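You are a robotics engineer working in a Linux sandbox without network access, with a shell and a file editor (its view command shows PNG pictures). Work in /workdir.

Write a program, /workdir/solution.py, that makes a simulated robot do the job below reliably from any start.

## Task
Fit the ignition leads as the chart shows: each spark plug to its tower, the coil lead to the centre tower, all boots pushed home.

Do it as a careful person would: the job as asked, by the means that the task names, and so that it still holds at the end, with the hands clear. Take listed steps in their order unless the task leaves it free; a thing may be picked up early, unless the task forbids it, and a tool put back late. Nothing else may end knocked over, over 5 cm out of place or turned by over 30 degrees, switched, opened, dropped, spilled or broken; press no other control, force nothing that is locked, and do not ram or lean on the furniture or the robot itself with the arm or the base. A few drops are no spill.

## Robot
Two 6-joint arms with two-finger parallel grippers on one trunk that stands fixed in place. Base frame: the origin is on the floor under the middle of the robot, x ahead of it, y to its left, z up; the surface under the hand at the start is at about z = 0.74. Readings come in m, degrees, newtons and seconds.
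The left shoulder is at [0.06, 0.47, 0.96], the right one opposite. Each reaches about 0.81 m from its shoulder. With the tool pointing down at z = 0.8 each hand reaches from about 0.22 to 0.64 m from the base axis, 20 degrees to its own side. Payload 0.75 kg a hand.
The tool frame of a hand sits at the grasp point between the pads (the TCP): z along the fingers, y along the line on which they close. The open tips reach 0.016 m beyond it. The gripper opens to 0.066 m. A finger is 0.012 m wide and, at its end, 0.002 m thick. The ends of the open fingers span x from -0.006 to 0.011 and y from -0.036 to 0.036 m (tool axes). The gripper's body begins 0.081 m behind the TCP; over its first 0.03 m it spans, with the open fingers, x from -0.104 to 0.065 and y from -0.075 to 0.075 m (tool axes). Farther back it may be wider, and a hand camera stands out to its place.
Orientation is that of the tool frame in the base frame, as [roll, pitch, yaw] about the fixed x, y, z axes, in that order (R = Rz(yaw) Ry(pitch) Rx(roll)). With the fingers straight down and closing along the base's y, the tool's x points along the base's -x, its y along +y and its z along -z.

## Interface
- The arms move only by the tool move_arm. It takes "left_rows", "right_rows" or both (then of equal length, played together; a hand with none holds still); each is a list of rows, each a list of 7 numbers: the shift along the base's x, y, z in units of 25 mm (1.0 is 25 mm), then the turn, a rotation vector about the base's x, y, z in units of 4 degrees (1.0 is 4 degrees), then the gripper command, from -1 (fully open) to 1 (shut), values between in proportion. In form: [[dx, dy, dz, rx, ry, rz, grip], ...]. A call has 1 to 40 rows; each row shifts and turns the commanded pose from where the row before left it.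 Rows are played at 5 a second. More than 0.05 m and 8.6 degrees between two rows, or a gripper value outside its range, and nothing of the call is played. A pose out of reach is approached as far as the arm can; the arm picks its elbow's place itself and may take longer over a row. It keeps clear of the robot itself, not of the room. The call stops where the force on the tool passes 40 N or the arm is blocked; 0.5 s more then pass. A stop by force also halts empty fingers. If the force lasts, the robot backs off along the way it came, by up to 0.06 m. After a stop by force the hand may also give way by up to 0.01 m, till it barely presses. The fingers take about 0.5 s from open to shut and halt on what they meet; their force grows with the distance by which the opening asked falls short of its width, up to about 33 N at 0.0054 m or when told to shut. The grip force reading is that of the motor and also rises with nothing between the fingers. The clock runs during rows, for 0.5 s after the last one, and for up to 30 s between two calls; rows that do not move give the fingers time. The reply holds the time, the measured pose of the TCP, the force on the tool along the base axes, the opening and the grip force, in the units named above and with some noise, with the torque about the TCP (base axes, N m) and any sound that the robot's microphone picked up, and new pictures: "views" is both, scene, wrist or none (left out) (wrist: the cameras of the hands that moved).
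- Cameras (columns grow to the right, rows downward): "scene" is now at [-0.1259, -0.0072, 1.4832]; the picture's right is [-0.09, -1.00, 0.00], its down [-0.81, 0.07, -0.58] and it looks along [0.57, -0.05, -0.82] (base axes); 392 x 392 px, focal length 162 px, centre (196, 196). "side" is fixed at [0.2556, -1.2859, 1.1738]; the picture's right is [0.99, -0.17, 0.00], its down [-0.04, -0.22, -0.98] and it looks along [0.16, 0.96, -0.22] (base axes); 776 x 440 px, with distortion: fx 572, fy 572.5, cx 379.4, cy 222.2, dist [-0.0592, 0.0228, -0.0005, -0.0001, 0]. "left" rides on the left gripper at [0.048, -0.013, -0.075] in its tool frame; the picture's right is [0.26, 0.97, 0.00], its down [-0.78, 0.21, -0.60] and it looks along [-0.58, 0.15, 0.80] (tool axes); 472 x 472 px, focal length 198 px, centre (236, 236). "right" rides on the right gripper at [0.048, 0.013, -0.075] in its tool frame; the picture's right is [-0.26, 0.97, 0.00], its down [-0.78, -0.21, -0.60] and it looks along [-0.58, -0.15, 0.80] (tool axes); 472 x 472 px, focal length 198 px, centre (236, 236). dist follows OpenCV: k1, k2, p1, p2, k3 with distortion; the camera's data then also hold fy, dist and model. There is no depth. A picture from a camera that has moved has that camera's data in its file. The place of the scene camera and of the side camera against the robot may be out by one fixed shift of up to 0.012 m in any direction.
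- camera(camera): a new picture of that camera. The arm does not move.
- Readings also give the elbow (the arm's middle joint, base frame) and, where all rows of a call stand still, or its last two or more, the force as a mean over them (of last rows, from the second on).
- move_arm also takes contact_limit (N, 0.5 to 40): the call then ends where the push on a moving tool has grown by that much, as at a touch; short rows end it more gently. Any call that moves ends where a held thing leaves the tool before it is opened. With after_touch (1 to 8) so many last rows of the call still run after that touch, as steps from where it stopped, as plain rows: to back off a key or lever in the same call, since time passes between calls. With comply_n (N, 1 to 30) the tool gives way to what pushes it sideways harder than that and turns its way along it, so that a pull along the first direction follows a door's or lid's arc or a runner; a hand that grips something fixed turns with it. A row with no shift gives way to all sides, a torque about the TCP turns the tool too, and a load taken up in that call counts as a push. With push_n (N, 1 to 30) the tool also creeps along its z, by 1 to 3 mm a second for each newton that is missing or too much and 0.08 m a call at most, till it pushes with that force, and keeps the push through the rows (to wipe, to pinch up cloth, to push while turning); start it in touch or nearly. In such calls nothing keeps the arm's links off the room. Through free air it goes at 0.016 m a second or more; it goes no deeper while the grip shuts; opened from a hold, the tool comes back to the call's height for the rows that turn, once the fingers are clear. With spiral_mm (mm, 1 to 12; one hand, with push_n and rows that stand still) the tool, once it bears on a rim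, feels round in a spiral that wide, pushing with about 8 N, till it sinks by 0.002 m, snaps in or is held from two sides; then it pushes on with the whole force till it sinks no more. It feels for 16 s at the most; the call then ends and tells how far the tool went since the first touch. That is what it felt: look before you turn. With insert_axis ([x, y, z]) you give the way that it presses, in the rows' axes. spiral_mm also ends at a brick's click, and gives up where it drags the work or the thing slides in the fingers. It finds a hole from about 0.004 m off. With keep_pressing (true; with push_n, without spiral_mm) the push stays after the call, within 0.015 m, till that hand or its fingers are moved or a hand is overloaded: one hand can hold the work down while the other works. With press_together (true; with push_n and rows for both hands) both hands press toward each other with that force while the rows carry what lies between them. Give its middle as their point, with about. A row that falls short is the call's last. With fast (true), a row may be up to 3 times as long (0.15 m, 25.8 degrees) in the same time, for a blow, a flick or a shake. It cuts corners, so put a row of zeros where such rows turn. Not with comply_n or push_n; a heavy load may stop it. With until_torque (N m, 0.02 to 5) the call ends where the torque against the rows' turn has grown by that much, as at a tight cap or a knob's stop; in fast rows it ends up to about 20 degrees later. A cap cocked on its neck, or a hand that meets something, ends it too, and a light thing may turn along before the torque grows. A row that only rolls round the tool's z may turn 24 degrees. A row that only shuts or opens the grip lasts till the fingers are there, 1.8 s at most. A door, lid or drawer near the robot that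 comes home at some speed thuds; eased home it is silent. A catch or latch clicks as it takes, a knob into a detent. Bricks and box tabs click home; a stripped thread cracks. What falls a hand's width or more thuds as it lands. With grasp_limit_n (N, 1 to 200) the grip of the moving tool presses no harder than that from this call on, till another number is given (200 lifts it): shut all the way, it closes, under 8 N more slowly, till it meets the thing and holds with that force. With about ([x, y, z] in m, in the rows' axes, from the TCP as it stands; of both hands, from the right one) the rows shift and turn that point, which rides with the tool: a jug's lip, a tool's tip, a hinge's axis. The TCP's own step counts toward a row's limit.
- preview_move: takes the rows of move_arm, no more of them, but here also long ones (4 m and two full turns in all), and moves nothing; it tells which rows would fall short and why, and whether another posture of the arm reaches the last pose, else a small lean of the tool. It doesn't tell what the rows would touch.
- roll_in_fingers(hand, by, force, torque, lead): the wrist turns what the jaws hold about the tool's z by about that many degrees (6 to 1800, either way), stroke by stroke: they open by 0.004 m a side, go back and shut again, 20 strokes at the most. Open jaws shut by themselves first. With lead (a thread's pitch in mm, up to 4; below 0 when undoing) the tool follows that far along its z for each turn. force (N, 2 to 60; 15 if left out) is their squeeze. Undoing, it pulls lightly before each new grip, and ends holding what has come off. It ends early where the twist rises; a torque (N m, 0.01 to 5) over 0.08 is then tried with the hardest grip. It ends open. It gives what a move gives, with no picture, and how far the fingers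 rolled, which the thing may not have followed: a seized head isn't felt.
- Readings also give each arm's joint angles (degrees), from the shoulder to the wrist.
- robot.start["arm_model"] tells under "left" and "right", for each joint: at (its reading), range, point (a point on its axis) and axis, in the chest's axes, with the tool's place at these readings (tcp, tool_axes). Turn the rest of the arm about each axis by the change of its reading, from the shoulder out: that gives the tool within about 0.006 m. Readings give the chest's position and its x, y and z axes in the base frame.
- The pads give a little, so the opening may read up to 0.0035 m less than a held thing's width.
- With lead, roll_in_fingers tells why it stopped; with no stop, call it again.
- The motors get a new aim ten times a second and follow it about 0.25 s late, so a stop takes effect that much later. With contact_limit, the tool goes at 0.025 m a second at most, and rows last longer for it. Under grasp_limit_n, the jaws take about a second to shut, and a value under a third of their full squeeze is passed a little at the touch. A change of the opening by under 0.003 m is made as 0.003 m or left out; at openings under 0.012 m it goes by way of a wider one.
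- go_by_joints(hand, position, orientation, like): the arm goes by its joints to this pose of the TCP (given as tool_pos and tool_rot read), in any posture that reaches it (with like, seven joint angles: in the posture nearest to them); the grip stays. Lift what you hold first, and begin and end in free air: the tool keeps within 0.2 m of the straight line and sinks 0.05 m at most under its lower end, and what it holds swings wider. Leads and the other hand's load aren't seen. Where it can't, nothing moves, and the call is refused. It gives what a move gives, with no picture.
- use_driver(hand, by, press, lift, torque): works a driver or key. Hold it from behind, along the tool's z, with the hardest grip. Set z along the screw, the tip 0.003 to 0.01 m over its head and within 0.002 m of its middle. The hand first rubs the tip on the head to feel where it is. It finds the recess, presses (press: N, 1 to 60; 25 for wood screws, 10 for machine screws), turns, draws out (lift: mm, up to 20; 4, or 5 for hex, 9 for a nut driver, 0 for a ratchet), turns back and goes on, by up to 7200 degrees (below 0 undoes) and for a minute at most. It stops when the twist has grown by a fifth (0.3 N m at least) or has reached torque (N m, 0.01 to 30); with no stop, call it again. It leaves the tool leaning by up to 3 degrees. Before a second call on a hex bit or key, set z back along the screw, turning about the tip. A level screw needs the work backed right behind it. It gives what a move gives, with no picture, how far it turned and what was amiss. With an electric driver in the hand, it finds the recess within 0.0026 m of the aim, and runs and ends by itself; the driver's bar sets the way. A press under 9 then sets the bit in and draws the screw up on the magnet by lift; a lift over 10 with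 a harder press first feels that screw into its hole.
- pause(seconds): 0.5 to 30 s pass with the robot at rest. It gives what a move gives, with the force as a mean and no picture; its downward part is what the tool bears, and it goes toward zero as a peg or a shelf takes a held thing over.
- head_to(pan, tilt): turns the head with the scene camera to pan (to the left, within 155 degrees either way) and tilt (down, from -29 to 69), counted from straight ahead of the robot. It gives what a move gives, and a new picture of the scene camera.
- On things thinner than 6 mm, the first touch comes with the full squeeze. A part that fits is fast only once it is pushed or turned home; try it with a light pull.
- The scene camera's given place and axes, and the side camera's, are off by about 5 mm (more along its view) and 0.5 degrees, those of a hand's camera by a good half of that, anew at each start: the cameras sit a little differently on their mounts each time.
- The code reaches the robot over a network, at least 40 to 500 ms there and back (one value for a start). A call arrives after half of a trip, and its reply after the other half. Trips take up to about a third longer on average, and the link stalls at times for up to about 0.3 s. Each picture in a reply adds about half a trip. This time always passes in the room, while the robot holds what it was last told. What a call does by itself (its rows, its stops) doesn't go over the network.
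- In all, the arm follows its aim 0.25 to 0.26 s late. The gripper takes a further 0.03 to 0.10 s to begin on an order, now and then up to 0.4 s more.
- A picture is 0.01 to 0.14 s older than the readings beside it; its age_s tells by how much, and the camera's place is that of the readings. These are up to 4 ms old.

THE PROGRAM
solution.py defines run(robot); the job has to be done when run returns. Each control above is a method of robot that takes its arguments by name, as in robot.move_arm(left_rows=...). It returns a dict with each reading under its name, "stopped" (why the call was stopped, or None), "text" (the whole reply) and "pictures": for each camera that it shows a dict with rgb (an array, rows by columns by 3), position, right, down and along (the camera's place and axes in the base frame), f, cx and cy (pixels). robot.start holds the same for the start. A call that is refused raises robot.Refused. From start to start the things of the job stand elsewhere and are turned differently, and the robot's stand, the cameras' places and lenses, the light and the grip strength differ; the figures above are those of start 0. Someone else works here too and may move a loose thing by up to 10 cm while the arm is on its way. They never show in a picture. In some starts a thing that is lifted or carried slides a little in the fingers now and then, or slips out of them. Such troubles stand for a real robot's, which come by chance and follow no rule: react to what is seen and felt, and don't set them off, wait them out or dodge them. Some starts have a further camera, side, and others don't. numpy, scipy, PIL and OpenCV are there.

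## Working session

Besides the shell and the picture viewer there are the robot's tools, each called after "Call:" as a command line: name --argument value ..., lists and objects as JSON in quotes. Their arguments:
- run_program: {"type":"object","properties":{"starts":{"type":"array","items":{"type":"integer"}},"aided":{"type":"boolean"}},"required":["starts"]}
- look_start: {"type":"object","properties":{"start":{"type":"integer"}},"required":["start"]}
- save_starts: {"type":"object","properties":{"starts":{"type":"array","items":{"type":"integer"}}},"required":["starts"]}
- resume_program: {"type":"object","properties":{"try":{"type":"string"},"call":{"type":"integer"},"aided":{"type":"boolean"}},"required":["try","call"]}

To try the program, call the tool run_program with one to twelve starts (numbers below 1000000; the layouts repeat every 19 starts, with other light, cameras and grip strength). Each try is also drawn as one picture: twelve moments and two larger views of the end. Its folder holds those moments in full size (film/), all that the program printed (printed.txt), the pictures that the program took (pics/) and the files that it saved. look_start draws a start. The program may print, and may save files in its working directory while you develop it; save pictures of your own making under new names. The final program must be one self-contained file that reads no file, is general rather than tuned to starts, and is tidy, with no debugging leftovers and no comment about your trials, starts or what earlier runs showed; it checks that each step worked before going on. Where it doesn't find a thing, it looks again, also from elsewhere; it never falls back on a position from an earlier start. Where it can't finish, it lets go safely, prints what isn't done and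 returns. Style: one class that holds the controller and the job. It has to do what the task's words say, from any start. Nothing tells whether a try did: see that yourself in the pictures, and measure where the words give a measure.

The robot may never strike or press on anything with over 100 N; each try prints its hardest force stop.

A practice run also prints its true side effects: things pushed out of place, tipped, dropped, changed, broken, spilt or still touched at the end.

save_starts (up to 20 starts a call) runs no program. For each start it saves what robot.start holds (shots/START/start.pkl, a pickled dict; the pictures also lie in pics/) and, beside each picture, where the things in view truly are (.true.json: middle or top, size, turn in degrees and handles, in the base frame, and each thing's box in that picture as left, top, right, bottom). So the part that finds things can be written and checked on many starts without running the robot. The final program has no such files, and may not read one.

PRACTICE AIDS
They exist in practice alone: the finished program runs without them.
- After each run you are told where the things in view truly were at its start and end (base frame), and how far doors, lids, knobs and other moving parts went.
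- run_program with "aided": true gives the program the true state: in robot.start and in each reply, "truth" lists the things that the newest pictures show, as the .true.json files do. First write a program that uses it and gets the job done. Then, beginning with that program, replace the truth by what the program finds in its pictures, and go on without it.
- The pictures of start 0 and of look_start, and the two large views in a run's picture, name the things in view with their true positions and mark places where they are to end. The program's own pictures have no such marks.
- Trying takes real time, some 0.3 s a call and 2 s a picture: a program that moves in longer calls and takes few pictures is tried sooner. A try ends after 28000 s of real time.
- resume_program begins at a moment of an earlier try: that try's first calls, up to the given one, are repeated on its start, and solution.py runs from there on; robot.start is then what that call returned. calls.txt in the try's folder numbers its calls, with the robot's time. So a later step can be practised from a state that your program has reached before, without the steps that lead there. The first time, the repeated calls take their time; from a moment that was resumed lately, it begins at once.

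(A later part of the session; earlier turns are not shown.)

```bash
cd /workdir; cat src/g_plan.py
```

```text
# ---------------------------------------------------------------------------------------------- planning

def heading_of(direction):
    return np.degrees(np.arctan2(direction[1], direction[0]))


def wrapped(degrees):
    return (degrees + 180) % 360 - 180


def backed(pose, distance):
    return pose[0] - distance * pose[1][:, 2], pose[1]


def raised(pose, height):
    """The pose, brought up to a height unless it is above it."""
    return np.r_[pose[0][:2], max(pose[0][2], height)], pose[1]


def in_tool(part, pose):
    """A part in the frame of a tool whose pads have shut on it, and so have set it straight between them."""
    tip, axis = (part.tip - pose[0]) @ pose[1], part.axis @ pose[1]
    return part_at(part.kind, tip * [1, 0, 1], axis * [1, 0, 1])


def in_room(held, pose):
    return part_at(held.kind, pose[0] + pose[1] @ held.tip, pose[1] @ held.axis)


def tool_for(held, tip, axis, roll=0.0):
    """The pose of the tool that gives a held part a place and an axis, rolled about this axis from upright."""
    across = Y * -np.sign(held.axis[0])
    R = turn(axis, roll) @ frame_along(axis) @ np.array([held.axis, across, np.cross(held.axis, across)])
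    return tip - R @ held.tip, R


def obstacle(points, thickness, weight):
    """Rows of x, y, z, the radius of what is there, and how much it matters to touch it."""
    return np.column_stack([points, np.full(len(points), thickness), np.full(len(points), weight)])


def gripper_gap(points, opening):
    """How far points in the tool's frame are from the gripper."""
    x, y, z = points[:, 0], np.abs(points[:, 1]) - opening / 2, points[:, 2]
    least_x, most_x, least_y, most_y = (np.interp(-z, -FINGER[:, 0], side) for side in FINGER.T[1:])
    beyond = np.maximum([least_x - x, least_y - y, FINGER[-1, 0] - z], [x - most_x, y - most_y, z - FINGER[0, 0]])
    fingers = norm(np.maximum(beyond, 0), axis=0) + np.minimum(beyond.max(0), 0)
    return np.minimum(fingers, clearance(map(box, GRIPPER), points))


def crowding(pose, opening, obstacles):
    """The cost of the gripper's worst brush with an obstacle."""
    local = (obstacles[:, :3] - pose[0]) @ pose[1]
    near = (np.abs(local - [-0.025, 0, -0.1]) < [0.11, 0.095, 0.135]).all(1)
    gaps = gripper_gap(local[near], opening) - obstacles[near, 3]
    return (obstacles[near, 4] * np.clip(1 - gaps / 0.006, 0, 3) ** 2).max(initial=0)


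def posture(arm, pose):
    """The joint angles with the elbow up that give a pose, or None where the arm cannot take it at ease."""
    toward = heading_of(pose[0] - arm.points[0])
    twist = wrapped(toward - heading_of(np.cross(pose[1][:, 1], Z)))
    q = inverse(arm, pose, np.radians([-arm.side * toward, 40, 60, 0, 80, -arm.side * twist]))
    return q if q is not None and norm(forward(arm, q)[3][4] - arm.points[1]) < WRIST_REACH else None


def within_reach(arm, pose):
    """The pose, drawn toward the shoulder as far as the arm needs."""
    for share in np.arange(0, 0.4, 0.03):
        drawn = pose[0] + share * (arm.points[1] - pose[0]) * [1, 1, 0], pose[1]
        if posture(arm, drawn) is not None:
            return drawn
    return pose


def by_cost(arm, options, obstacles):
    """Of options with a cost, poses and an opening, those that the arm can take, the cheapest first.

    An option costs more where the gripper is crowded, and for each time that the arm has failed with one like it.
    """
    options = list(options)
    queue = sorted((option.cost, 0, k) for k, option in enumerate(options))
    while queue and queue[0][0] < MOST_COST:
        cost, known, k = heappop(queue)
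        option, poses = options[k], options[k].poses
        if known < len(poses):
            failures = sum(norm(poses[0][0] - place) < 0.012 and norm(poses[0][1] - R) < 0.2 for place, R in arm.failed)
            cost = max(cost, option.cost + failures + crowding(poses[known], option.opening, obstacles))
            heappush(queue, (cost, known + 1, k))
        elif all(posture(arm, pose) is not None for pose in poses[::2] + poses[-1:]):
            option.cost = cost
            yield option


def cost_of(option):
    return option.cost if option else MOST_COST + 2


def way_out(rig, pose, front):
    """Poses from a grasp back along the fingers, then toward the robot as far as front, and up."""
    place, R = backed(pose, HOVER)
    clear = raised((np.r_[min(place[0], front), place[1:]], R), rig.head[2] + 0.07)
    return [pose, backed(pose, HOVER / 2), (place, R), ((place + clear[0]) / 2, R)] + [
        raised(clear, height) for height in np.linspace(clear[0][2], rig.head[2] + 0.2, 4)]


def grasp_pose(rig, part, grasp):
    """The tool's pose for a grasp of a part, as deep as the bench allows, and how far the tips reach past its axis."""
    R, point = frame_along(part.axis) @ grasp.lean, part.tip - GRASP_DEPTH[part.kind] * part.axis
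    tips = np.array([(x - 0.003, side * (grasp.opening / 2 + 0.002), 0) for x in FINGER[0, 1:3] for side in (1, -1)])
    room = clearance([rig.bench], point + tips @ R.T).min() + (0.001 if part.kind == "cable" else -0.001)
    bite = min(0.008, room / max(-R[2, 2], 0.3))
    return (point - R @ [0.003, 0, FINGER[0, 0] - bite], R), bite


def grasps_of(rig, arm, part, slant_costs, skews, outward, front, rolls=(0, -8, 8, -16, 16)):
    """The ways to take a part: with the fingers at a slant to its axis, skewed across it and rolled about it.

    The wrist must be able to turn it outward by the short way.
    """
    toward, off = heading_of(part.tip - arm.points[0]), wrapped(heading_of(part.axis) - heading_of(outward))
    spares = {0.013: 0.0} if part.kind == "cable" else {0.013: 0.0, 0.007: 0.5}
    for slant, skew, roll, spare in product(slant_costs, skews, rolls, spares):
        askew, twist = np.radians(abs((skew + 90) % 180 - 90)), toward - wrapped(heading_of(outward) + skew)
        grasp = Record(part=part, lean=leaning(skew, 90 - slant, roll),
                       opening=(2 * radius(part) + 0.012 * np.sin(askew)) / np.cos(askew) + spare)
        pose, bite = grasp_pose(rig, part, grasp)
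        cost = (slant_costs[slant] + spares[spare] + 2.5 * askew + 0.7 * (abs(skew) > 90) + abs(roll) / 30
                + 1.5 * ramp(bite, 0.007, 0.002))
        if bite > 0.002 and abs(twist - off) < 168 and abs(twist) < (175 if abs(skew) < 15 else 160):
            yield Record(**vars(grasp), cost=cost, poses=way_out(rig, pose, front))


def held_at(kind, slant):
    """A boot in the tool's frame, as it is held with the fingers at a slant to its axis."""
    axis = turn(Y, -slant) @ Z
    return part_at(kind, [0.003, 0, FINGER[0, 0] - 0.007] + GRASP_DEPTH[kind] * axis, axis)


def pushing_pose(held, socket, depth, roll):
    """The tool's pose when the held boot's mouth is a depth past the tip of a plug or tower."""
    return tool_for(held, socket.tip - depth * socket.axis, -socket.axis, roll)


def through(socket, boot):
    """The socket, shifted sideways into the middle of that length of a boot which is on it."""
    inside = boot.tip - (socket.tip - boot.tip) @ socket.axis / 2 * boot.axis
    return part_at(socket.kind, inside + (socket.tip - inside) @ socket.axis * socket.axis, socket.axis)


def pushes_of(held, socket):
    """The ways to push a held boot home: with the gripper rolled to either side about it."""
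    for roll in PUSH_ROLLS:
        home, wait = (pushing_pose(held, socket, depth, roll) for depth in (HOME_DEPTH[held.kind], -0.025))
        yield Record(roll=roll, cost=abs(roll) / 100, opening=2 * radius(held) + 0.002,
                     poses=[home, backed(home, HOVER / 2), backed(home, HOVER), wait, raised(wait, wait[0][2] + 0.05)])


def from_coil(lead):
    return any(end.kind == "coil" for end in lead.ends.values())


def outward(lead, kind):
    """The way that a loose boot should point: from there it is turned to its socket with no twist in the cable."""
    return unit(Y - X) if from_coil(lead) else Y * SIDE[HAND_FOR[kind]]


def is_begun(lead):
    return any(end.fixed for end in lead.ends.values())


def is_fitted(lead):
    return all(end.fixed for end in lead.ends.values())


def is_done(job):
    return all(kind in job.boots and job.boots[kind].home for kind in job.sockets)


def seated_on(socket, kind, depth, home):
    """A boot that is on a plug or tower by a depth."""
    boot = part_at(kind, socket.tip - depth * socket.axis, -socket.axis, fixed=True)
    boot.home = home
    return boot


def lead_obstacles(lead):
    """A lead as obstacles. The cable of one that is fitted stands clear of the bench, and gives way."""
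    cable = np.vstack([lead.course, (lead.course[1:] + lead.course[:-1]) / 2])
    return np.vstack([obstacle(cable, CABLE_RADIUS, 0.15 if is_fitted(lead) else 2)]
                     + [obstacle(core(end), radius(end), 6 if end.fixed else 3) for end in lead.ends.values()])


def free_spots(rig, boot, way, across, above, below):
    """Places before the rig for a boot that points a way, with their costs, the best first.

    They are near a given y, clear of other leads, and not across those that lie above.
    """
    now, y, z, leftward = middle(boot), across - rig.head[1], radius(boot), 0.1 if boot.kind == "black" else 0.046
    spots = box_points((rig.edge + 0.025, y - 0.045, z), (-0.068, y + leftward, z + 0.001), 0.005)
    spots = rig.head + spots.reshape(-1, 3) @ rig.frame.T
    costs = 6 * np.abs(spots[:, 0] - now[0]) + 15 * np.abs(spots[:, 1] - across)
    for lead, crossing_cost in [(lead, 2) for lead in above] + [(lead, 0.2) for lead in below]:
        others, points = lead_obstacles(lead), spine(lead)
        offsets = np.abs(spots[:, None] - others[:, :3]) - [0, 0.025, 0]
        gaps = norm(np.maximum(offsets, 0), axis=-1) - others[:, 3] - radius(boot)
        costs += (others[:, 4] * ramp(gaps, 0.016, 0) ** 2).max(1)
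        ys, xs = points[np.argsort(points[:, 1])].T[1::-1]
        behind = spots[:, 0] > np.interp(spots[:, 1], ys, xs)
        costs += crossing_cost * (behind != (now[0] > np.interp(now[1], ys, xs)))
    order = np.argsort(costs)
    return [Record(boot=part_at(boot.kind, spots[k] + SHAPES[boot.kind][1, 0] / 2 * way, way), cost=costs[k])
            for k in order[first_in_cells(spots[order], 0.025, 12)]]


def drags_with(rig, grasp, boot, goal):
    """The ways of a hand to lay a boot at a goal, with a grasp of it or its cable: rising at once, or as it goes."""
    behind = norm(grasp.part.tip - boot.tip)
    height, start = rig.head[2] + 0.045 + behind / 3, backed(grasp.poses[0], 0.015)
    end = raised(tool_for(in_tool(grasp.part, grasp.poses[0]), goal.tip - behind * goal.axis, goal.axis), height)
    across = np.array([end[0][0], start[0][1], max(start[0][2], height)]), between(start, end, 0.5)[1]
    for cost, first in (0, raised(start, height)), (0.5, between(start, across, 0.25)):
        legs = (start, first), (first, across), (across, end)
        yield Record(grasp=grasp, cost=grasp.cost + cost, opening=2 * radius(grasp.part),
                     poses=[between(*leg, share) for leg in legs for share in (1 / 3, 2 / 3, 1)])
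```

```bash
cd /workdir; cat src/m_motion.py
```

```text
class Setback(Exception):
    """A step did not work as it should."""


class Stopped(Setback):
    """A move ended at a touch."""


class LeadFitter:
    """The controller of both arms, and the job."""

    def __init__(self, robot):
        self.robot = robot
        self.reading = robot.start
        self.arms = {hand: self.make_arm(hand) for hand in HANDS}
        self.table = 0.74
        self.rig, self.jobs, self.leads = None, [], []
        self.anchor = None  # where the cable leaves the seated end of the lead in hand
        self.last_laid = np.zeros(3)  # where the last boot was laid handy
        self.care = 1.0  # how much a brush with an obstacle counts; less where there is no other way
        self.snapped = False
        self.setbacks = 0

    # ------------------------------------------------------------------------------------------- moving

    def make_arm(self, hand):
        model, chest = self.reading["arm_model"][hand], np.array(self.reading["chest position"])
        arm = Record(
            axes=unit(np.array(model["axis"])[JOINTS]), points=np.array(model["point"])[JOINTS] + chest,
            rest=np.radians(model["at"])[JOINTS], ranges=np.radians(np.array(model["range"])[JOINTS] + [2, -2]),
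            tool=(np.array(model["tcp"]) + chest, Rotation.from_matrix(np.transpose(model["tool_axes"])).as_matrix()),
            side=SIDE[hand], errors=np.zeros(12), white=np.float32(128), grip=-1.0, way=np.zeros(6),
            held=None, way_out=[], way_back=[], failed=[])
        arm.limits, arm.q = arm.ranges, self.read_joints(hand, arm)
        arm.command = forward(arm, arm.q)[:2]
        return arm

    def read_joints(self, hand, arm):
        """The joint readings, sharpened by the finer reading of the tool's place."""
        q = np.radians(self.reading[hand + "_joint angles"])[JOINTS]
        place, _, jacobian, _ = forward(arm, q)
        linear = jacobian[:3]
        gain = linear.T @ np.linalg.inv(linear @ linear.T + 0.02 * np.eye(3))
        return q + gain @ (self.reading[hand + "_tool_pos"] - place)

    def note(self, reply):
        self.reading = reply
        self.snapped |= "snap" in reply["text"]
        for hand, arm in self.arms.items():
            arm.q = self.read_joints(hand, arm)
        return reply

    def pose(self, hand):
        """The tool's true place and orientation."""
        arm = self.arms[hand]
        return forward(arm, arm.q + arm.errors[:6])[:2]

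    def opening(self, hand):
        return self.reading[hand + "_opening"]

    def solve(self, hand, pose, near=None):
        """The joint readings at which the tool truly has a pose, or None."""
        arm = self.arms[hand]
        q = inverse(arm, pose, (arm.q if near is None else near) + arm.errors[:6])
        return None if q is None else q - arm.errors[:6]

    def joint_path(self, hand, poses, step):
        """Joint readings along straight lines through poses, row by row."""
        last, q, path = self.pose(hand), self.arms[hand].q, []
        for pose in poses:
            span = max(norm(pose[0] - last[0]) / step, norm(spin_between(last[1], pose[1])) / np.radians(6))
            count = max(1, int(np.ceil(span)))
            for k in range(1, count + 1):
                q = self.solve(hand, between(last, pose, k / count), q)
                if q is None:
                    raise Setback(f"the {hand} hand cannot reach {np.round(pose[0], 2)}")
                path.append(q)
            last = pose
        return path

    def play(self, commands, **options):
        """Sends joint commands, a list for each hand that moves, as rows."""
        rows = {hand: [] for hand in commands}
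        for k in range(max(map(len, commands.values()))):
            ends = {hand: forward(self.arms[hand], qs[min(k, len(qs) - 1)])[:2] for hand, qs in commands.items()}
            steps = {hand: row_between(self.arms[hand].command, end) for hand, end in ends.items()}
            parts = int(max(norm(step.reshape(2, 3), axis=1).max() for step in steps.values()) / 1.98) + 1
            for hand, step in steps.items():
                rows[hand] += [[*(step / parts).tolist(), self.arms[hand].grip]] * parts
                self.arms[hand].command = ends[hand]
        for first in range(0, max(map(len, rows.values())), 40):
            reply = self.robot.move_arm(**{hand + "_rows": rows[hand][first:first + 40] for hand in rows}, **options)
            self.note(reply)
            if reply["stopped"] or "out of reach" in reply["text"]:
                for arm in map(self.arms.get, rows):
                    arm.command, arm.way = forward(arm, arm.q)[:2], np.zeros(6)
                raise Stopped(reply["stopped"] or "a hand fell short of its aim")

    def follow(self, paths, learn=True, **options):
        """Runs along joint paths, with each command leading its joint by the friction that holds it back.

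        Where it learns, the next move makes up for what the hands have missed.
        """
        commands = {}
        for hand, path in paths.items():
            arm, last, commands[hand] = self.arms[hand], self.arms[hand].q, []
            for q in path:
                moved = np.abs(q - last) > np.radians(0.04)
                arm.way = np.where(moved, np.sign(q - last), arm.way)
                last = np.where(moved, q, last)
                commands[hand].append(q + arm.way * JOINT_PLAY)
        self.play(commands, **options)
        for arm in map(self.arms.get, paths if learn else ()):
            arm.command = forward(arm, arm.q + arm.way * JOINT_PLAY)[:2]

    def move(self, step=0.03, learn=True, gently=False, **routes):
        """Takes each named hand through its list of true poses; gently, only as far as a touch."""
        paths = {hand: self.joint_path(hand, poses, step) for hand, poses in routes.items()}
        self.follow(paths, learn, **({"contact_limit": 16} if gently else {}))

    def settle(self, hand, pose, gently=False):
        """Moves a hand to a pose nearby, and makes up for what it misses unless it bears on something."""
        for _ in range(3):
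            self.move(step=0.01, gently=gently, **{hand: [pose]})
            if norm(self.pose(hand)[0] - pose[0]) < 0.0015 or -pose[1][:, 2] @ self.reading[hand + "_force"] > 16:
                return

    def lean(self, hand, pose, force=np.zeros(3)):
        """Commands a pose, and on top of it the give of the joints under a push with a force."""
        arm = self.arms[hand]
        give = forward(arm, arm.q)[2][:3].T @ force / JOINT_STIFFNESS
        self.play({hand: [self.joint_path(hand, [pose], 0.03)[-1] + arm.way * JOINT_PLAY + give]})

    def route(self, hand, poses):
        """The way of a hand out from where it is, across over everything, and through a list of true poses."""
        arm = self.arms[hand]
        leaving = arm.way_out or [self.pose(hand)]
        start, end = (within_reach(arm, raised(pose, self.table + TRAVEL_HEIGHT)) for pose in (leaving[-1], poses[0]))
        postures = [q for pose in (start, end) for q in [posture(arm, pose)] if q is not None] or [arm.q]
        halfway = (start[0] + end[0]) / 2, forward(arm, np.mean(postures, 0))[1]
        return [*(within_reach(arm, pose) for pose in (*leaving, start, halfway, end)), *poses]

    def can_travel(self, hand, poses):
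        """Tells whether a hand can take the route to a list of true poses, clear of the robot itself."""
        arm = self.arms[hand]
        try:
            path = self.joint_path(hand, self.route(hand, poses), 0.04)
        except Setback:
            return False
        stops = [arm.command] + [forward(arm, q)[:2] for q in path[::-(len(path) // 40 + 1)][::-1]]
        rows = [[*row_between(start, end).tolist(), arm.grip] for start, end in zip(stops, stops[1:])]
        return "would fall short" not in self.robot.preview_move(**{hand + "_rows": rows})["text"]

    def travel(self, **ends):
        """Takes each named hand along the route to its list of true poses."""
        routes = {hand: self.route(hand, poses) for hand, poses in ends.items()}
        for hand in routes:
            self.arms[hand].way_out = []
        self.move(step=0.04, **routes)

    def withdraw(self, *hands):
        """Takes the named hands up and to their own sides, clear of the work."""
        self.travel(**{hand: [self.station(0.28, 0.33 * SIDE[hand], TRAVEL_HEIGHT, -15 * SIDE[hand], 0)]
                       for hand in hands})

    def station(self, x, y, height, *lean):
        """The pose of a hand at a height over the bench, with a heading, a tilt and a roll."""
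        return np.array([x, y, self.table + height]), leaning(*lean)

    def set_fingers(self, **openings):
        """Opens each named hand to a width; zero shuts it with the whole force."""
        for hand, width in openings.items():
            self.arms[hand].grip = float(np.clip(1 - 2 * width / FULL_OPENING, -1, 1))
        self.stand_still(openings, rows=2)

    def stand_still(self, hands, rows=1, **options):
        still = {hand + "_rows": [[0.0] * 6 + [self.arms[hand].grip]] * rows for hand in hands}
        self.note(self.robot.move_arm(**still, **options))

    # ------------------------------------------------------------------------------------------ looking

    def look(self, *hands):
        """Pictures from the cameras of the named hands at rest, with their true poses."""
        self.stand_still(hands, views="wrist")
        views = []
        for hand in hands:
            picture = self.reading["pictures"][hand]
            axes = Rotation.from_matrix(np.column_stack([picture["right"], picture["down"], picture["along"]]))
            views.append(Record(hand=hand, q=self.arms[hand].q, opening=self.opening(hand), rgb=picture["rgb"],
                                f=picture["f"], centre=np.array([picture["cx"], picture["cy"]]) - 0.5, features=None,
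                                postures={name: arm.q for name, arm in self.arms.items()},
                                read_place=np.array(picture["position"]), read_axes=axes.as_matrix()))
            self.place_view(views[-1])
        return views

    def place_view(self, view):
        arm = self.arms[view.hand]
        view.place, view.axes = camera_pose(arm, view, arm.errors)
        view.tool = forward(arm, view.q + arm.errors[:6])[:2]
        solids = {hand: arm_solids(own, view.postures[hand] + own.errors[:6]) for hand, own in self.arms.items()}
        view.free = clear_of_fingers(view) * clear_of(view, solids[OTHER[view.hand]] + solids[view.hand][:1])
        view.evidence = {}
        view.colour = view.rgb.astype(np.float32) / arm.white

    def calibrate(self, views):
        """Finds the errors of the joint readings and camera mounts that make the views agree, and the table's height."""
        for view in views:
            view.features = view.features or find_features(view)
        spread = np.tile(np.r_[[0.05] * 6, [0.003] * 3, [0.005] * 3], 2)
        errors = np.concatenate([self.arms[hand].errors for hand in HANDS])
        for tolerance, scales in ((12, (12, 4, 1.5)), (0.8, (0.4,)))[int(errors.any()):]:
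            pairs = [(i, j, *match_features(views[i], views[j], tolerance))
                     for i, j in combinations(range(len(views)), 2)]
            pairs = [pair for pair in pairs if len(pair[2]) >= 8]
            if len(pairs) < len(views):
                raise Setback("the pictures have too little in common to calibrate the arms")
            first, second = (np.concatenate([np.full(len(pair[2]), pair[k]) for pair in pairs]) for k in (0, 1))
            lines_a, lines_b = (np.concatenate([pair[k] for pair in pairs]) for k in (2, 3))

            def matched_rays(trial):
                poses = [camera_pose(self.arms[v.hand], v, trial.reshape(2, 12)[HANDS.index(v.hand)]) for v in views]
                places, axes = map(np.array, zip(*poses))
                return (places[first], np.einsum("nij,nj->ni", axes[first], lines_a),
                        places[second], np.einsum("nij,nj->ni", axes[second], lines_b))

            def misses(trial, scale):
                start_a, along_a, start_b, along_b = matched_rays(trial)
                pixels = epipolar_errors(start_b - start_a, along_a, along_b) * views[0].f
                return np.r_[np.sign(pixels) * np.sqrt(np.log1p((pixels / scale) ** 2)), trial / spread]

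            for scale in scales:
                errors = least_squares(misses, errors, x_scale=spread, args=(scale,), max_nfev=12, ftol=1e-5).x
            for arm, own in zip(self.arms.values(), errors.reshape(2, 12)):
                arm.errors, arm.limits = own, np.clip(arm.ranges + own[:6, None], arm.ranges[:, :1], arm.ranges[:, 1:])
            for view in views:
                self.place_view(view)
        start_a, along_a, start_b, along_b = matched_rays(errors)
        points, apart, reach = meeting_points(start_a, along_a, start_b, along_b)
        sure = (apart < 0.0006) & (reach > 0.05) & (reach < 0.45) & ((along_a * along_b).sum(1) < 0.97)
        heights = points[sure & (np.abs(points[:, 2] - self.table) < 0.03), 2]
        for width in (0.01, 0.003, 0.0015, 0.001, 0.001, 0.001):
            self.table = np.average(heights, weights=np.exp(-0.5 * ((heights - self.table) / width) ** 2) + 1e-12)
        return points[sure]

    def balance_colours(self, views):
        """Takes the bench top as each camera's neutral grey."""
        bench = box_points((0.29, -0.45, self.table), (0.46, 0.45, self.table + 0.005), 0.01)
        for hand, arm in self.arms.items():
            shades = [sample(view.rgb, pixels)[sample(view.free, pixels) > 0.99]
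                      for view in views if view.hand == hand for pixels in [project(view, bench)]]
            arm.white = np.median(np.concatenate(shades), 0).astype(np.float32)
        for view in views:
            self.place_view(view)

    def look_from(self, stations):
        """Pictures from both hands at stations, which are shifted sideways after each setback."""
        views, shift = [], (0, 0.02, -0.02)[self.setbacks % 3]
        for pair in stations:
            self.move(step=0.04, **{hand: [self.station(x, y + shift, *rest)]
                                    for hand, (x, y, *rest) in zip(HANDS, pair)})
            views += self.look(*HANDS)
        return views
```

```bash
cd /workdir; cat src/c_pictures.py src/e_cables.py
```

```text
def clear_of_fingers(view):
    """One where the picture shows the room, zero where it shows the gripper."""
    free = np.ones(view.rgb.shape[:2], np.float32)
    corners = np.array([(x, y + view.opening / 2, z) for z, *sides in FINGER for x, y in product(sides[:2], sides[2:])])
    for side in (1, -1):
        local = (view.tool[0] + corners * [1, side, 1] @ view.tool[1].T - view.place) @ view.axes
        pixels = np.int32(local[:, :2] / np.maximum(local[:, 2:], 0.002) * view.f + view.centre)
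        for first in range(0, len(corners) - 4, 4):
            cv2.fillConvexPoly(free, cv2.convexHull(pixels[first:first + 8]), 0)
    free[int(0.94 * len(free)):] = 0
    return cv2.erode(free, np.ones((7, 7)))


def disc(size):
    return cv2.getStructuringElement(cv2.MORPH_ELLIPSE, (size, size))


def redness(colour):
    return (colour[..., 0] - colour[..., 1]) / (colour[..., 0] + colour[..., 1] + 0.05)


def clear_of(view, solids):
    """One where the picture shows none of the solids."""
    free = np.ones(view.rgb.shape[:2], np.float32)
    for solid in solids:
        pixels = project(view, skin(solid, max(0.02, solid.half.max() / 15)))
        pixels = np.int32(pixels[np.abs(pixels).max(1) < 5000])
        if len(pixels):
            cv2.fillConvexPoly(free, cv2.convexHull(pixels), 0)
    return cv2.erode(free, np.ones((5, 5)))


def weighed(image, weight):
    return np.dstack([image * weight, weight]).astype(np.float32)


def agreement(views, images, points, doubt=1.0, guess=0.0):
    """The mean of weighed images at points; doubt counts as so many more views that show the guess."""
    flat = np.reshape(points, (-1, 3))
    total = np.full((len(flat), 2), [guess * doubt, doubt], np.float32)
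    for view, image in zip(views, images):
        for first in range(0, len(flat), BATCH):
            total[first:first + BATCH] += sample(image, project(view, flat[first:first + BATCH]))
    return (total[:, 0] / total[:, 1]).reshape(np.shape(points)[:-1])


def brass_spots(view):
    """The middles of small bright spots on a red-brown ground."""
    lift = cv2.morphologyEx(cv2.GaussianBlur(view.colour[..., 1], (0, 0), 0.7), cv2.MORPH_TOPHAT, disc(17))
    ground = cv2.morphologyEx(redness(view.colour), cv2.MORPH_CLOSE, disc(17))
    core = (lift > 0.45 * cv2.dilate(lift, disc(9))) & (lift > 0.15) & (ground > 0.2) & (view.free > 0)
    _, _, stats, middles = cv2.connectedComponentsWithStats(core.astype(np.uint8))
    sizes = stats[:, 2:4]
    return middles[(stats[:, 4] >= 4) & (sizes.max(1) < 18) & (stats[:, 4] > 0.45 * sizes.max(1) ** 2)]


def nearest_spots(views, spots, points):
    """For each view and point, the way in pixels from the point's picture to the nearest spot."""
    pixels = [project(view, points) for view in views]
    return np.array([own[cKDTree(own).query(at)[1]] - at for own, at in zip(spots, pixels)])


def find_cap(views):
    """The distributor cap: its axis, its centre tower's tip and those of the ring; None if it isn't seen."""
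    seen = [(view, spots) for view in views for spots in [brass_spots(view)] if len(spots)]
    points = [np.zeros((0, 3))]
    for (a, spots_a), (b, spots_b) in combinations(seen, 2):
        along_a, along_b = rays(a, spots_a)[:, None], rays(b, spots_b)[None]
        meeting, apart, reach = meeting_points(a.place, along_a, b.place, along_b)
        points.append(meeting[(apart < 0.002) & (reach > 0.05) & (reach < 0.5) & ((along_a * along_b).sum(-1) < 0.98)])
    points = np.concatenate(points)
    if len(points) < 5:
        return None
    views, spots = zip(*seen)
    support = ramp(norm(nearest_spots(views, spots, points), axis=-1), 2.5, 0.5).sum(0)
    tips = []
    for k in np.argsort(-support):
        if len(tips) < 25 and support[k] > 2 and all(norm(points[k] - points[tip]) > 0.012 for tip in tips):
            tips.append(k)
    best, best_support = None, 0
    for centre in tips:
        near = [tip for tip in tips if abs(norm(points[tip] - points[centre]) - TOWER_RING) < 0.005]
        for a, b in combinations(near, 2):
            first, second = points[a] - points[centre], points[b] - points[centre]
            if abs(angle(first, second) - 90) < 10:
                R = Rotation.align_vectors([first, second], [Y, Z])[0].as_matrix()
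                pattern = points[centre] + TOWER_RING * np.array([0 * X, Y, Z, -Y, -Z]) @ R.T
                votes = ramp(norm(nearest_spots(views, spots, pattern), axis=-1), 4, 1).sum(0)
                if votes.min() > 1.5 and votes.sum() > best_support:
                    best, best_support = (points[centre], R), votes.sum()
    if best is None:
        return None

    def pattern(trial):
        return best[0] + trial[:3] + trial[6] * np.array([0 * X, Y, Z, -Y, -Z]) @ (spin(trial[3:6]) @ best[1]).T

    def misses(trial):
        return nearest_spots(views, spots, pattern(trial)).ravel()

    fit = least_squares(misses, np.r_[np.zeros(6), TOWER_RING], loss="arctan", x_scale=[1] * 3 + [30] * 3 + [1]).x
    tips, axis = pattern(fit), (spin(fit[3:6]) @ best[1])[:, 0]
    return Record(centre=tips[0], ring=tips[1:], axis=axis * np.sign(axis[2]))


def plug_axis(yaw):
    """The direction in which a plug stands out of a head that is turned by yaw."""
    return turn(Z, yaw) @ turn(Y, PLUG_RISE) @ -X


def find_plug_row(views, cap):
    """The rough places of the four plug tips, from left to right, and their axis; None if they aren't seen."""
    step, low = 0.003, cap.centre + [-0.14, 0.05, -0.09]
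    grid = box_points(low, low + [0.2, 0.52, 0.1], step)
    lifts = (cv2.morphologyEx(view.colour.min(2), cv2.MORPH_TOPHAT, disc(21)) for view in views)
    white = agreement(views, (weighed(ramp(lift, 0.1, 0.6), view.free) for view, lift in zip(views, lifts)), grid)
    best, best_score = None, 0.3
    for yaw in range(-15, 16, 2):
        axis, row = plug_axis(yaw), turn(Z, yaw) @ Y * PLUG_PITCH
        up = frame_along(axis)[:, 2]

        def at(*shifts):
            return sum(ndimage.shift(white, -np.round(shift / step), order=0) for shift in shifts) / len(shifts)

        beside = (side * 0.016 - axis * 0.015 for side in (up, -up, unit(row), -unit(row)))
        single = at(*(-axis * depth for depth in (0.01, 0.018, 0.026))) - 0.5 * at(axis * 0.01, *beside)
        score = sum(ndimage.shift(single, np.round(k * row / step), order=0) for k in range(4)) / 4
        if score.max() > best_score:
            first = grid.reshape(-1, 3)[score.argmax()]
            best, best_score = Record(tips=first - np.arange(4)[:, None] * row, axis=axis), score.max()
    return best


def model_rig(plugs, cap, table, bench_points):
    """The bench and what is bolted to it, as solids and as points on their skin."""
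    left = unit((plugs[0].tip - plugs[-1].tip) * [1, 1, 0])
    frame = np.column_stack([np.cross(left, Z), left, Z])
    head, post = (np.r_[point[:2], table] for point in (np.mean([plug.tip for plug in plugs], 0), cap.centre))
    on_top = bench_points[np.abs(bench_points[:, 2] - table) < 0.003]
    edge = np.quantile((on_top - head) @ frame[:, 0], 0.002)
    coil = [post + frame @ [x, -0.145, 0.04] for x in (0.008, 0.038, 0.137)]
    rig = Record(
        frame=frame, head=head, post=post, edge=edge, centre=(plugs[0].tip[1] + cap.centre[1]) / 2,
        coil=part_at("coil", coil[1], frame[:, 0], fixed=True), stand=box(STAND),
        bench=box((1000 * edge, 700, -700, 600, -40, 0), head, frame),
        dark=[box(limits, head, frame) for limits in HEAD] + [box(limits, post, frame) for limits in PLATES]
        + [rod(*coil[:2], 0.014), rod(*coil[1:], 0.029)],
        cap=[rod(cap.centre - 0.023 * cap.axis, cap.centre - 0.085 * cap.axis, 0.049)]
        + [rod(tip - near * cap.axis, tip - far * cap.axis, radius)
           for tip in (cap.centre, *cap.ring) for near, far, radius in ((-0.003, 0.003, 0.004), (0.003, 0.023, 0.0065))],
        plugs=[rod(plug.tip - near * plug.axis, plug.tip - far * plug.axis, radius)
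               for plug in plugs for near, far, radius in ((0, 0.034, 0.006), (0.034, 0.056, 0.012))])
    rig.skin = np.vstack([skin(solid, 0.004) for solid in rig.cap + rig.plugs] + [skin(solid, 0.008) for solid in rig.dark])
    rig.skin = np.vstack([rig.skin, head + np.outer(np.arange(-0.7, 0.6, 0.004), left) + frame @ [edge - 0.007, 0, -0.008]])
    rig.stand_skin = skin(box((100, *STAND[1:])), 0.015)
    return rig


def first_in_cells(points, size, most):
    """The numbers of the first points that fall in cells of a size, up to so many."""
    return np.sort(np.unique(np.round(points / size).astype(int) @ [1, 1000, 1000000], return_index=True)[1])[:most]


def trace(views, rig, end, taken, steps=25):
    """The likeliest courses of the cable from an end, step by step; fifty steps make a plug lead.

    Other cables run through the points that are taken. Each course has its last direction and its cost over the best.
    """
    images, taken = evidence(views, rig, "cable"), cKDTree(np.vstack([np.zeros((1, 3)), *taken]))
    bends, stages = np.vstack([np.zeros(3), 0.17 * even_directions(14), 0.45 * even_directions(14)]), []
    courses, ways, scores = rear(end)[None, None], -end.axis[None], np.zeros(1)
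    for _ in range(steps):
        onward = unit(ways[:, None] + bends)
        points = courses[:, -1, None] + LEAD_LENGTH / 50 * onward
        gains = (np.log(0.1 + agreement(views, images, points, doubt=0.3, guess=0.3))
                 - 2.5 * ((onward - ways[:, None]) ** 2).sum(-1) - 2 * (clearance([rig.bench], points) < 0.001)
                 - 0.4 * ramp(taken.query(points, distance_upper_bound=0.008)[0], 0.007, 0.004))
        points, totals = points.reshape(-1, 3), (scores[:, None] + gains).ravel()
        order = np.argsort(-totals)
        kept = order[np.union1d(first_in_cells(points[order], 0.003, 250), first_in_cells(points[order], 0.012, 150))]
        courses = np.concatenate([courses[kept // len(bends)], points[kept, None]], 1)
        ways, scores = onward.reshape(-1, 3)[kept], totals[kept]
        stages.append(Record(courses=courses, ways=ways, costs=scores[0] - scores))
    return stages


def meet(first, second):
    """The best course that runs out along one trace and back along another, and its cost."""
    gaps = second.courses[:, -1] - first.courses[:, -1, None]
    along = (gaps * first.ways[:, None]).sum(-1)
    costs = (first.costs[:, None] + second.costs + 5 * (1 + first.ways @ second.ways.T)
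             + ((gaps ** 2).sum(-1) - along ** 2) / 0.005 ** 2 + (along / 0.01) ** 2)
    i, j = np.unravel_index(costs.argmin(), costs.shape)
    return np.vstack([first.courses[i], second.courses[j, -2::-1]]), costs[i, j]


def steps_from(end):
    return round(50 * COIL_LEAD_LENGTH / LEAD_LENGTH) if end.kind == "coil" else 50


def lead_from(views, rig, end, taken):
    """The lead of which only one end is seen; the other is guessed from where its cable runs."""
    course = trace(views, rig, end, taken, steps_from(end))[-1].courses[0]
    kind, axis = "black" if end.kind == "red" else "red", unit(course[-1] - course[-2])
    far = part_at(kind, course[-1] + SHAPES[kind][-1, 0] * axis, axis)
    far.guessed = True
    if kind == "red":
        return Record(ends={"black": end, "red": far}, course=course, doubt=MOST_DOUBT)
    return Record(ends={"black": far, "red": end}, course=course[::-1], doubt=MOST_DOUBT)


def join_ends(views, rig, blacks, reds, known):
    """The leads, each with its two ends and its cable's course from black to red.

    The ends that are known to be of one lead are given by their kinds.
    """
    leads = []
    for _ in range(2):
        from_black, from_red = (
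            [trace(views, rig, end, [lead.course for lead in leads if lead.ends[kind] is not end]) for end in ends]
            for kind, ends in (("black", blacks), ("red", reds)))
        costs, courses = np.full((len(blacks), len(reds) + len(blacks)), MOST_DOUBT), {}
        for k, j in product(range(len(blacks)), range(len(reds))):
            steps = steps_from(blacks[k])
            courses[k, j], costs[k, j] = meet(from_black[k][steps // 2 - 1], from_red[j][(steps - 1) // 2])
            if any(ends.get("black") is blacks[k] and ends.get("red") is reds[j] for ends in known):
                costs[k, j] = -1000
        partners = linear_sum_assignment(costs)[1]
        leads = [Record(ends={"black": blacks[k], "red": reds[j]}, course=courses[k, j], doubt=costs[k, j])
                 for k, j in enumerate(partners) if j < len(reds)]
    lone = [blacks[k] for k, j in enumerate(partners) if j >= len(reds)]
    lone += [red for j, red in enumerate(reds) if j not in partners]
    return leads + [lead_from(views, rig, end, [lead.course for lead in leads]) for end in lone]


def spine(lead):
    """Points along a lead's cable and boots."""
    return np.vstack([lead.course] + [core(end) for end in lead.ends.values()])


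def lies_over(upper, lower):
    gaps = spine(upper)[:, None] - spine(lower)
    rises = gaps[norm(gaps[..., :2], axis=-1) < 0.008, 2]
    return len(rises) > 0 and rises.mean() > 0.002


def top_down(leads):
    """The leads in the order in which they can be lifted off; of those that are free, the farthest comes first."""
    order, left = [], list(range(len(leads)))
    over = np.array([[lies_over(upper, lower) for lower in leads] for upper in leads])
    while left:
        order.append(min(left, key=lambda k: over[left, k].sum() - leads[k].course[:, 0].mean()))
        left.remove(order[-1])
    return [leads[k] for k in order]
```

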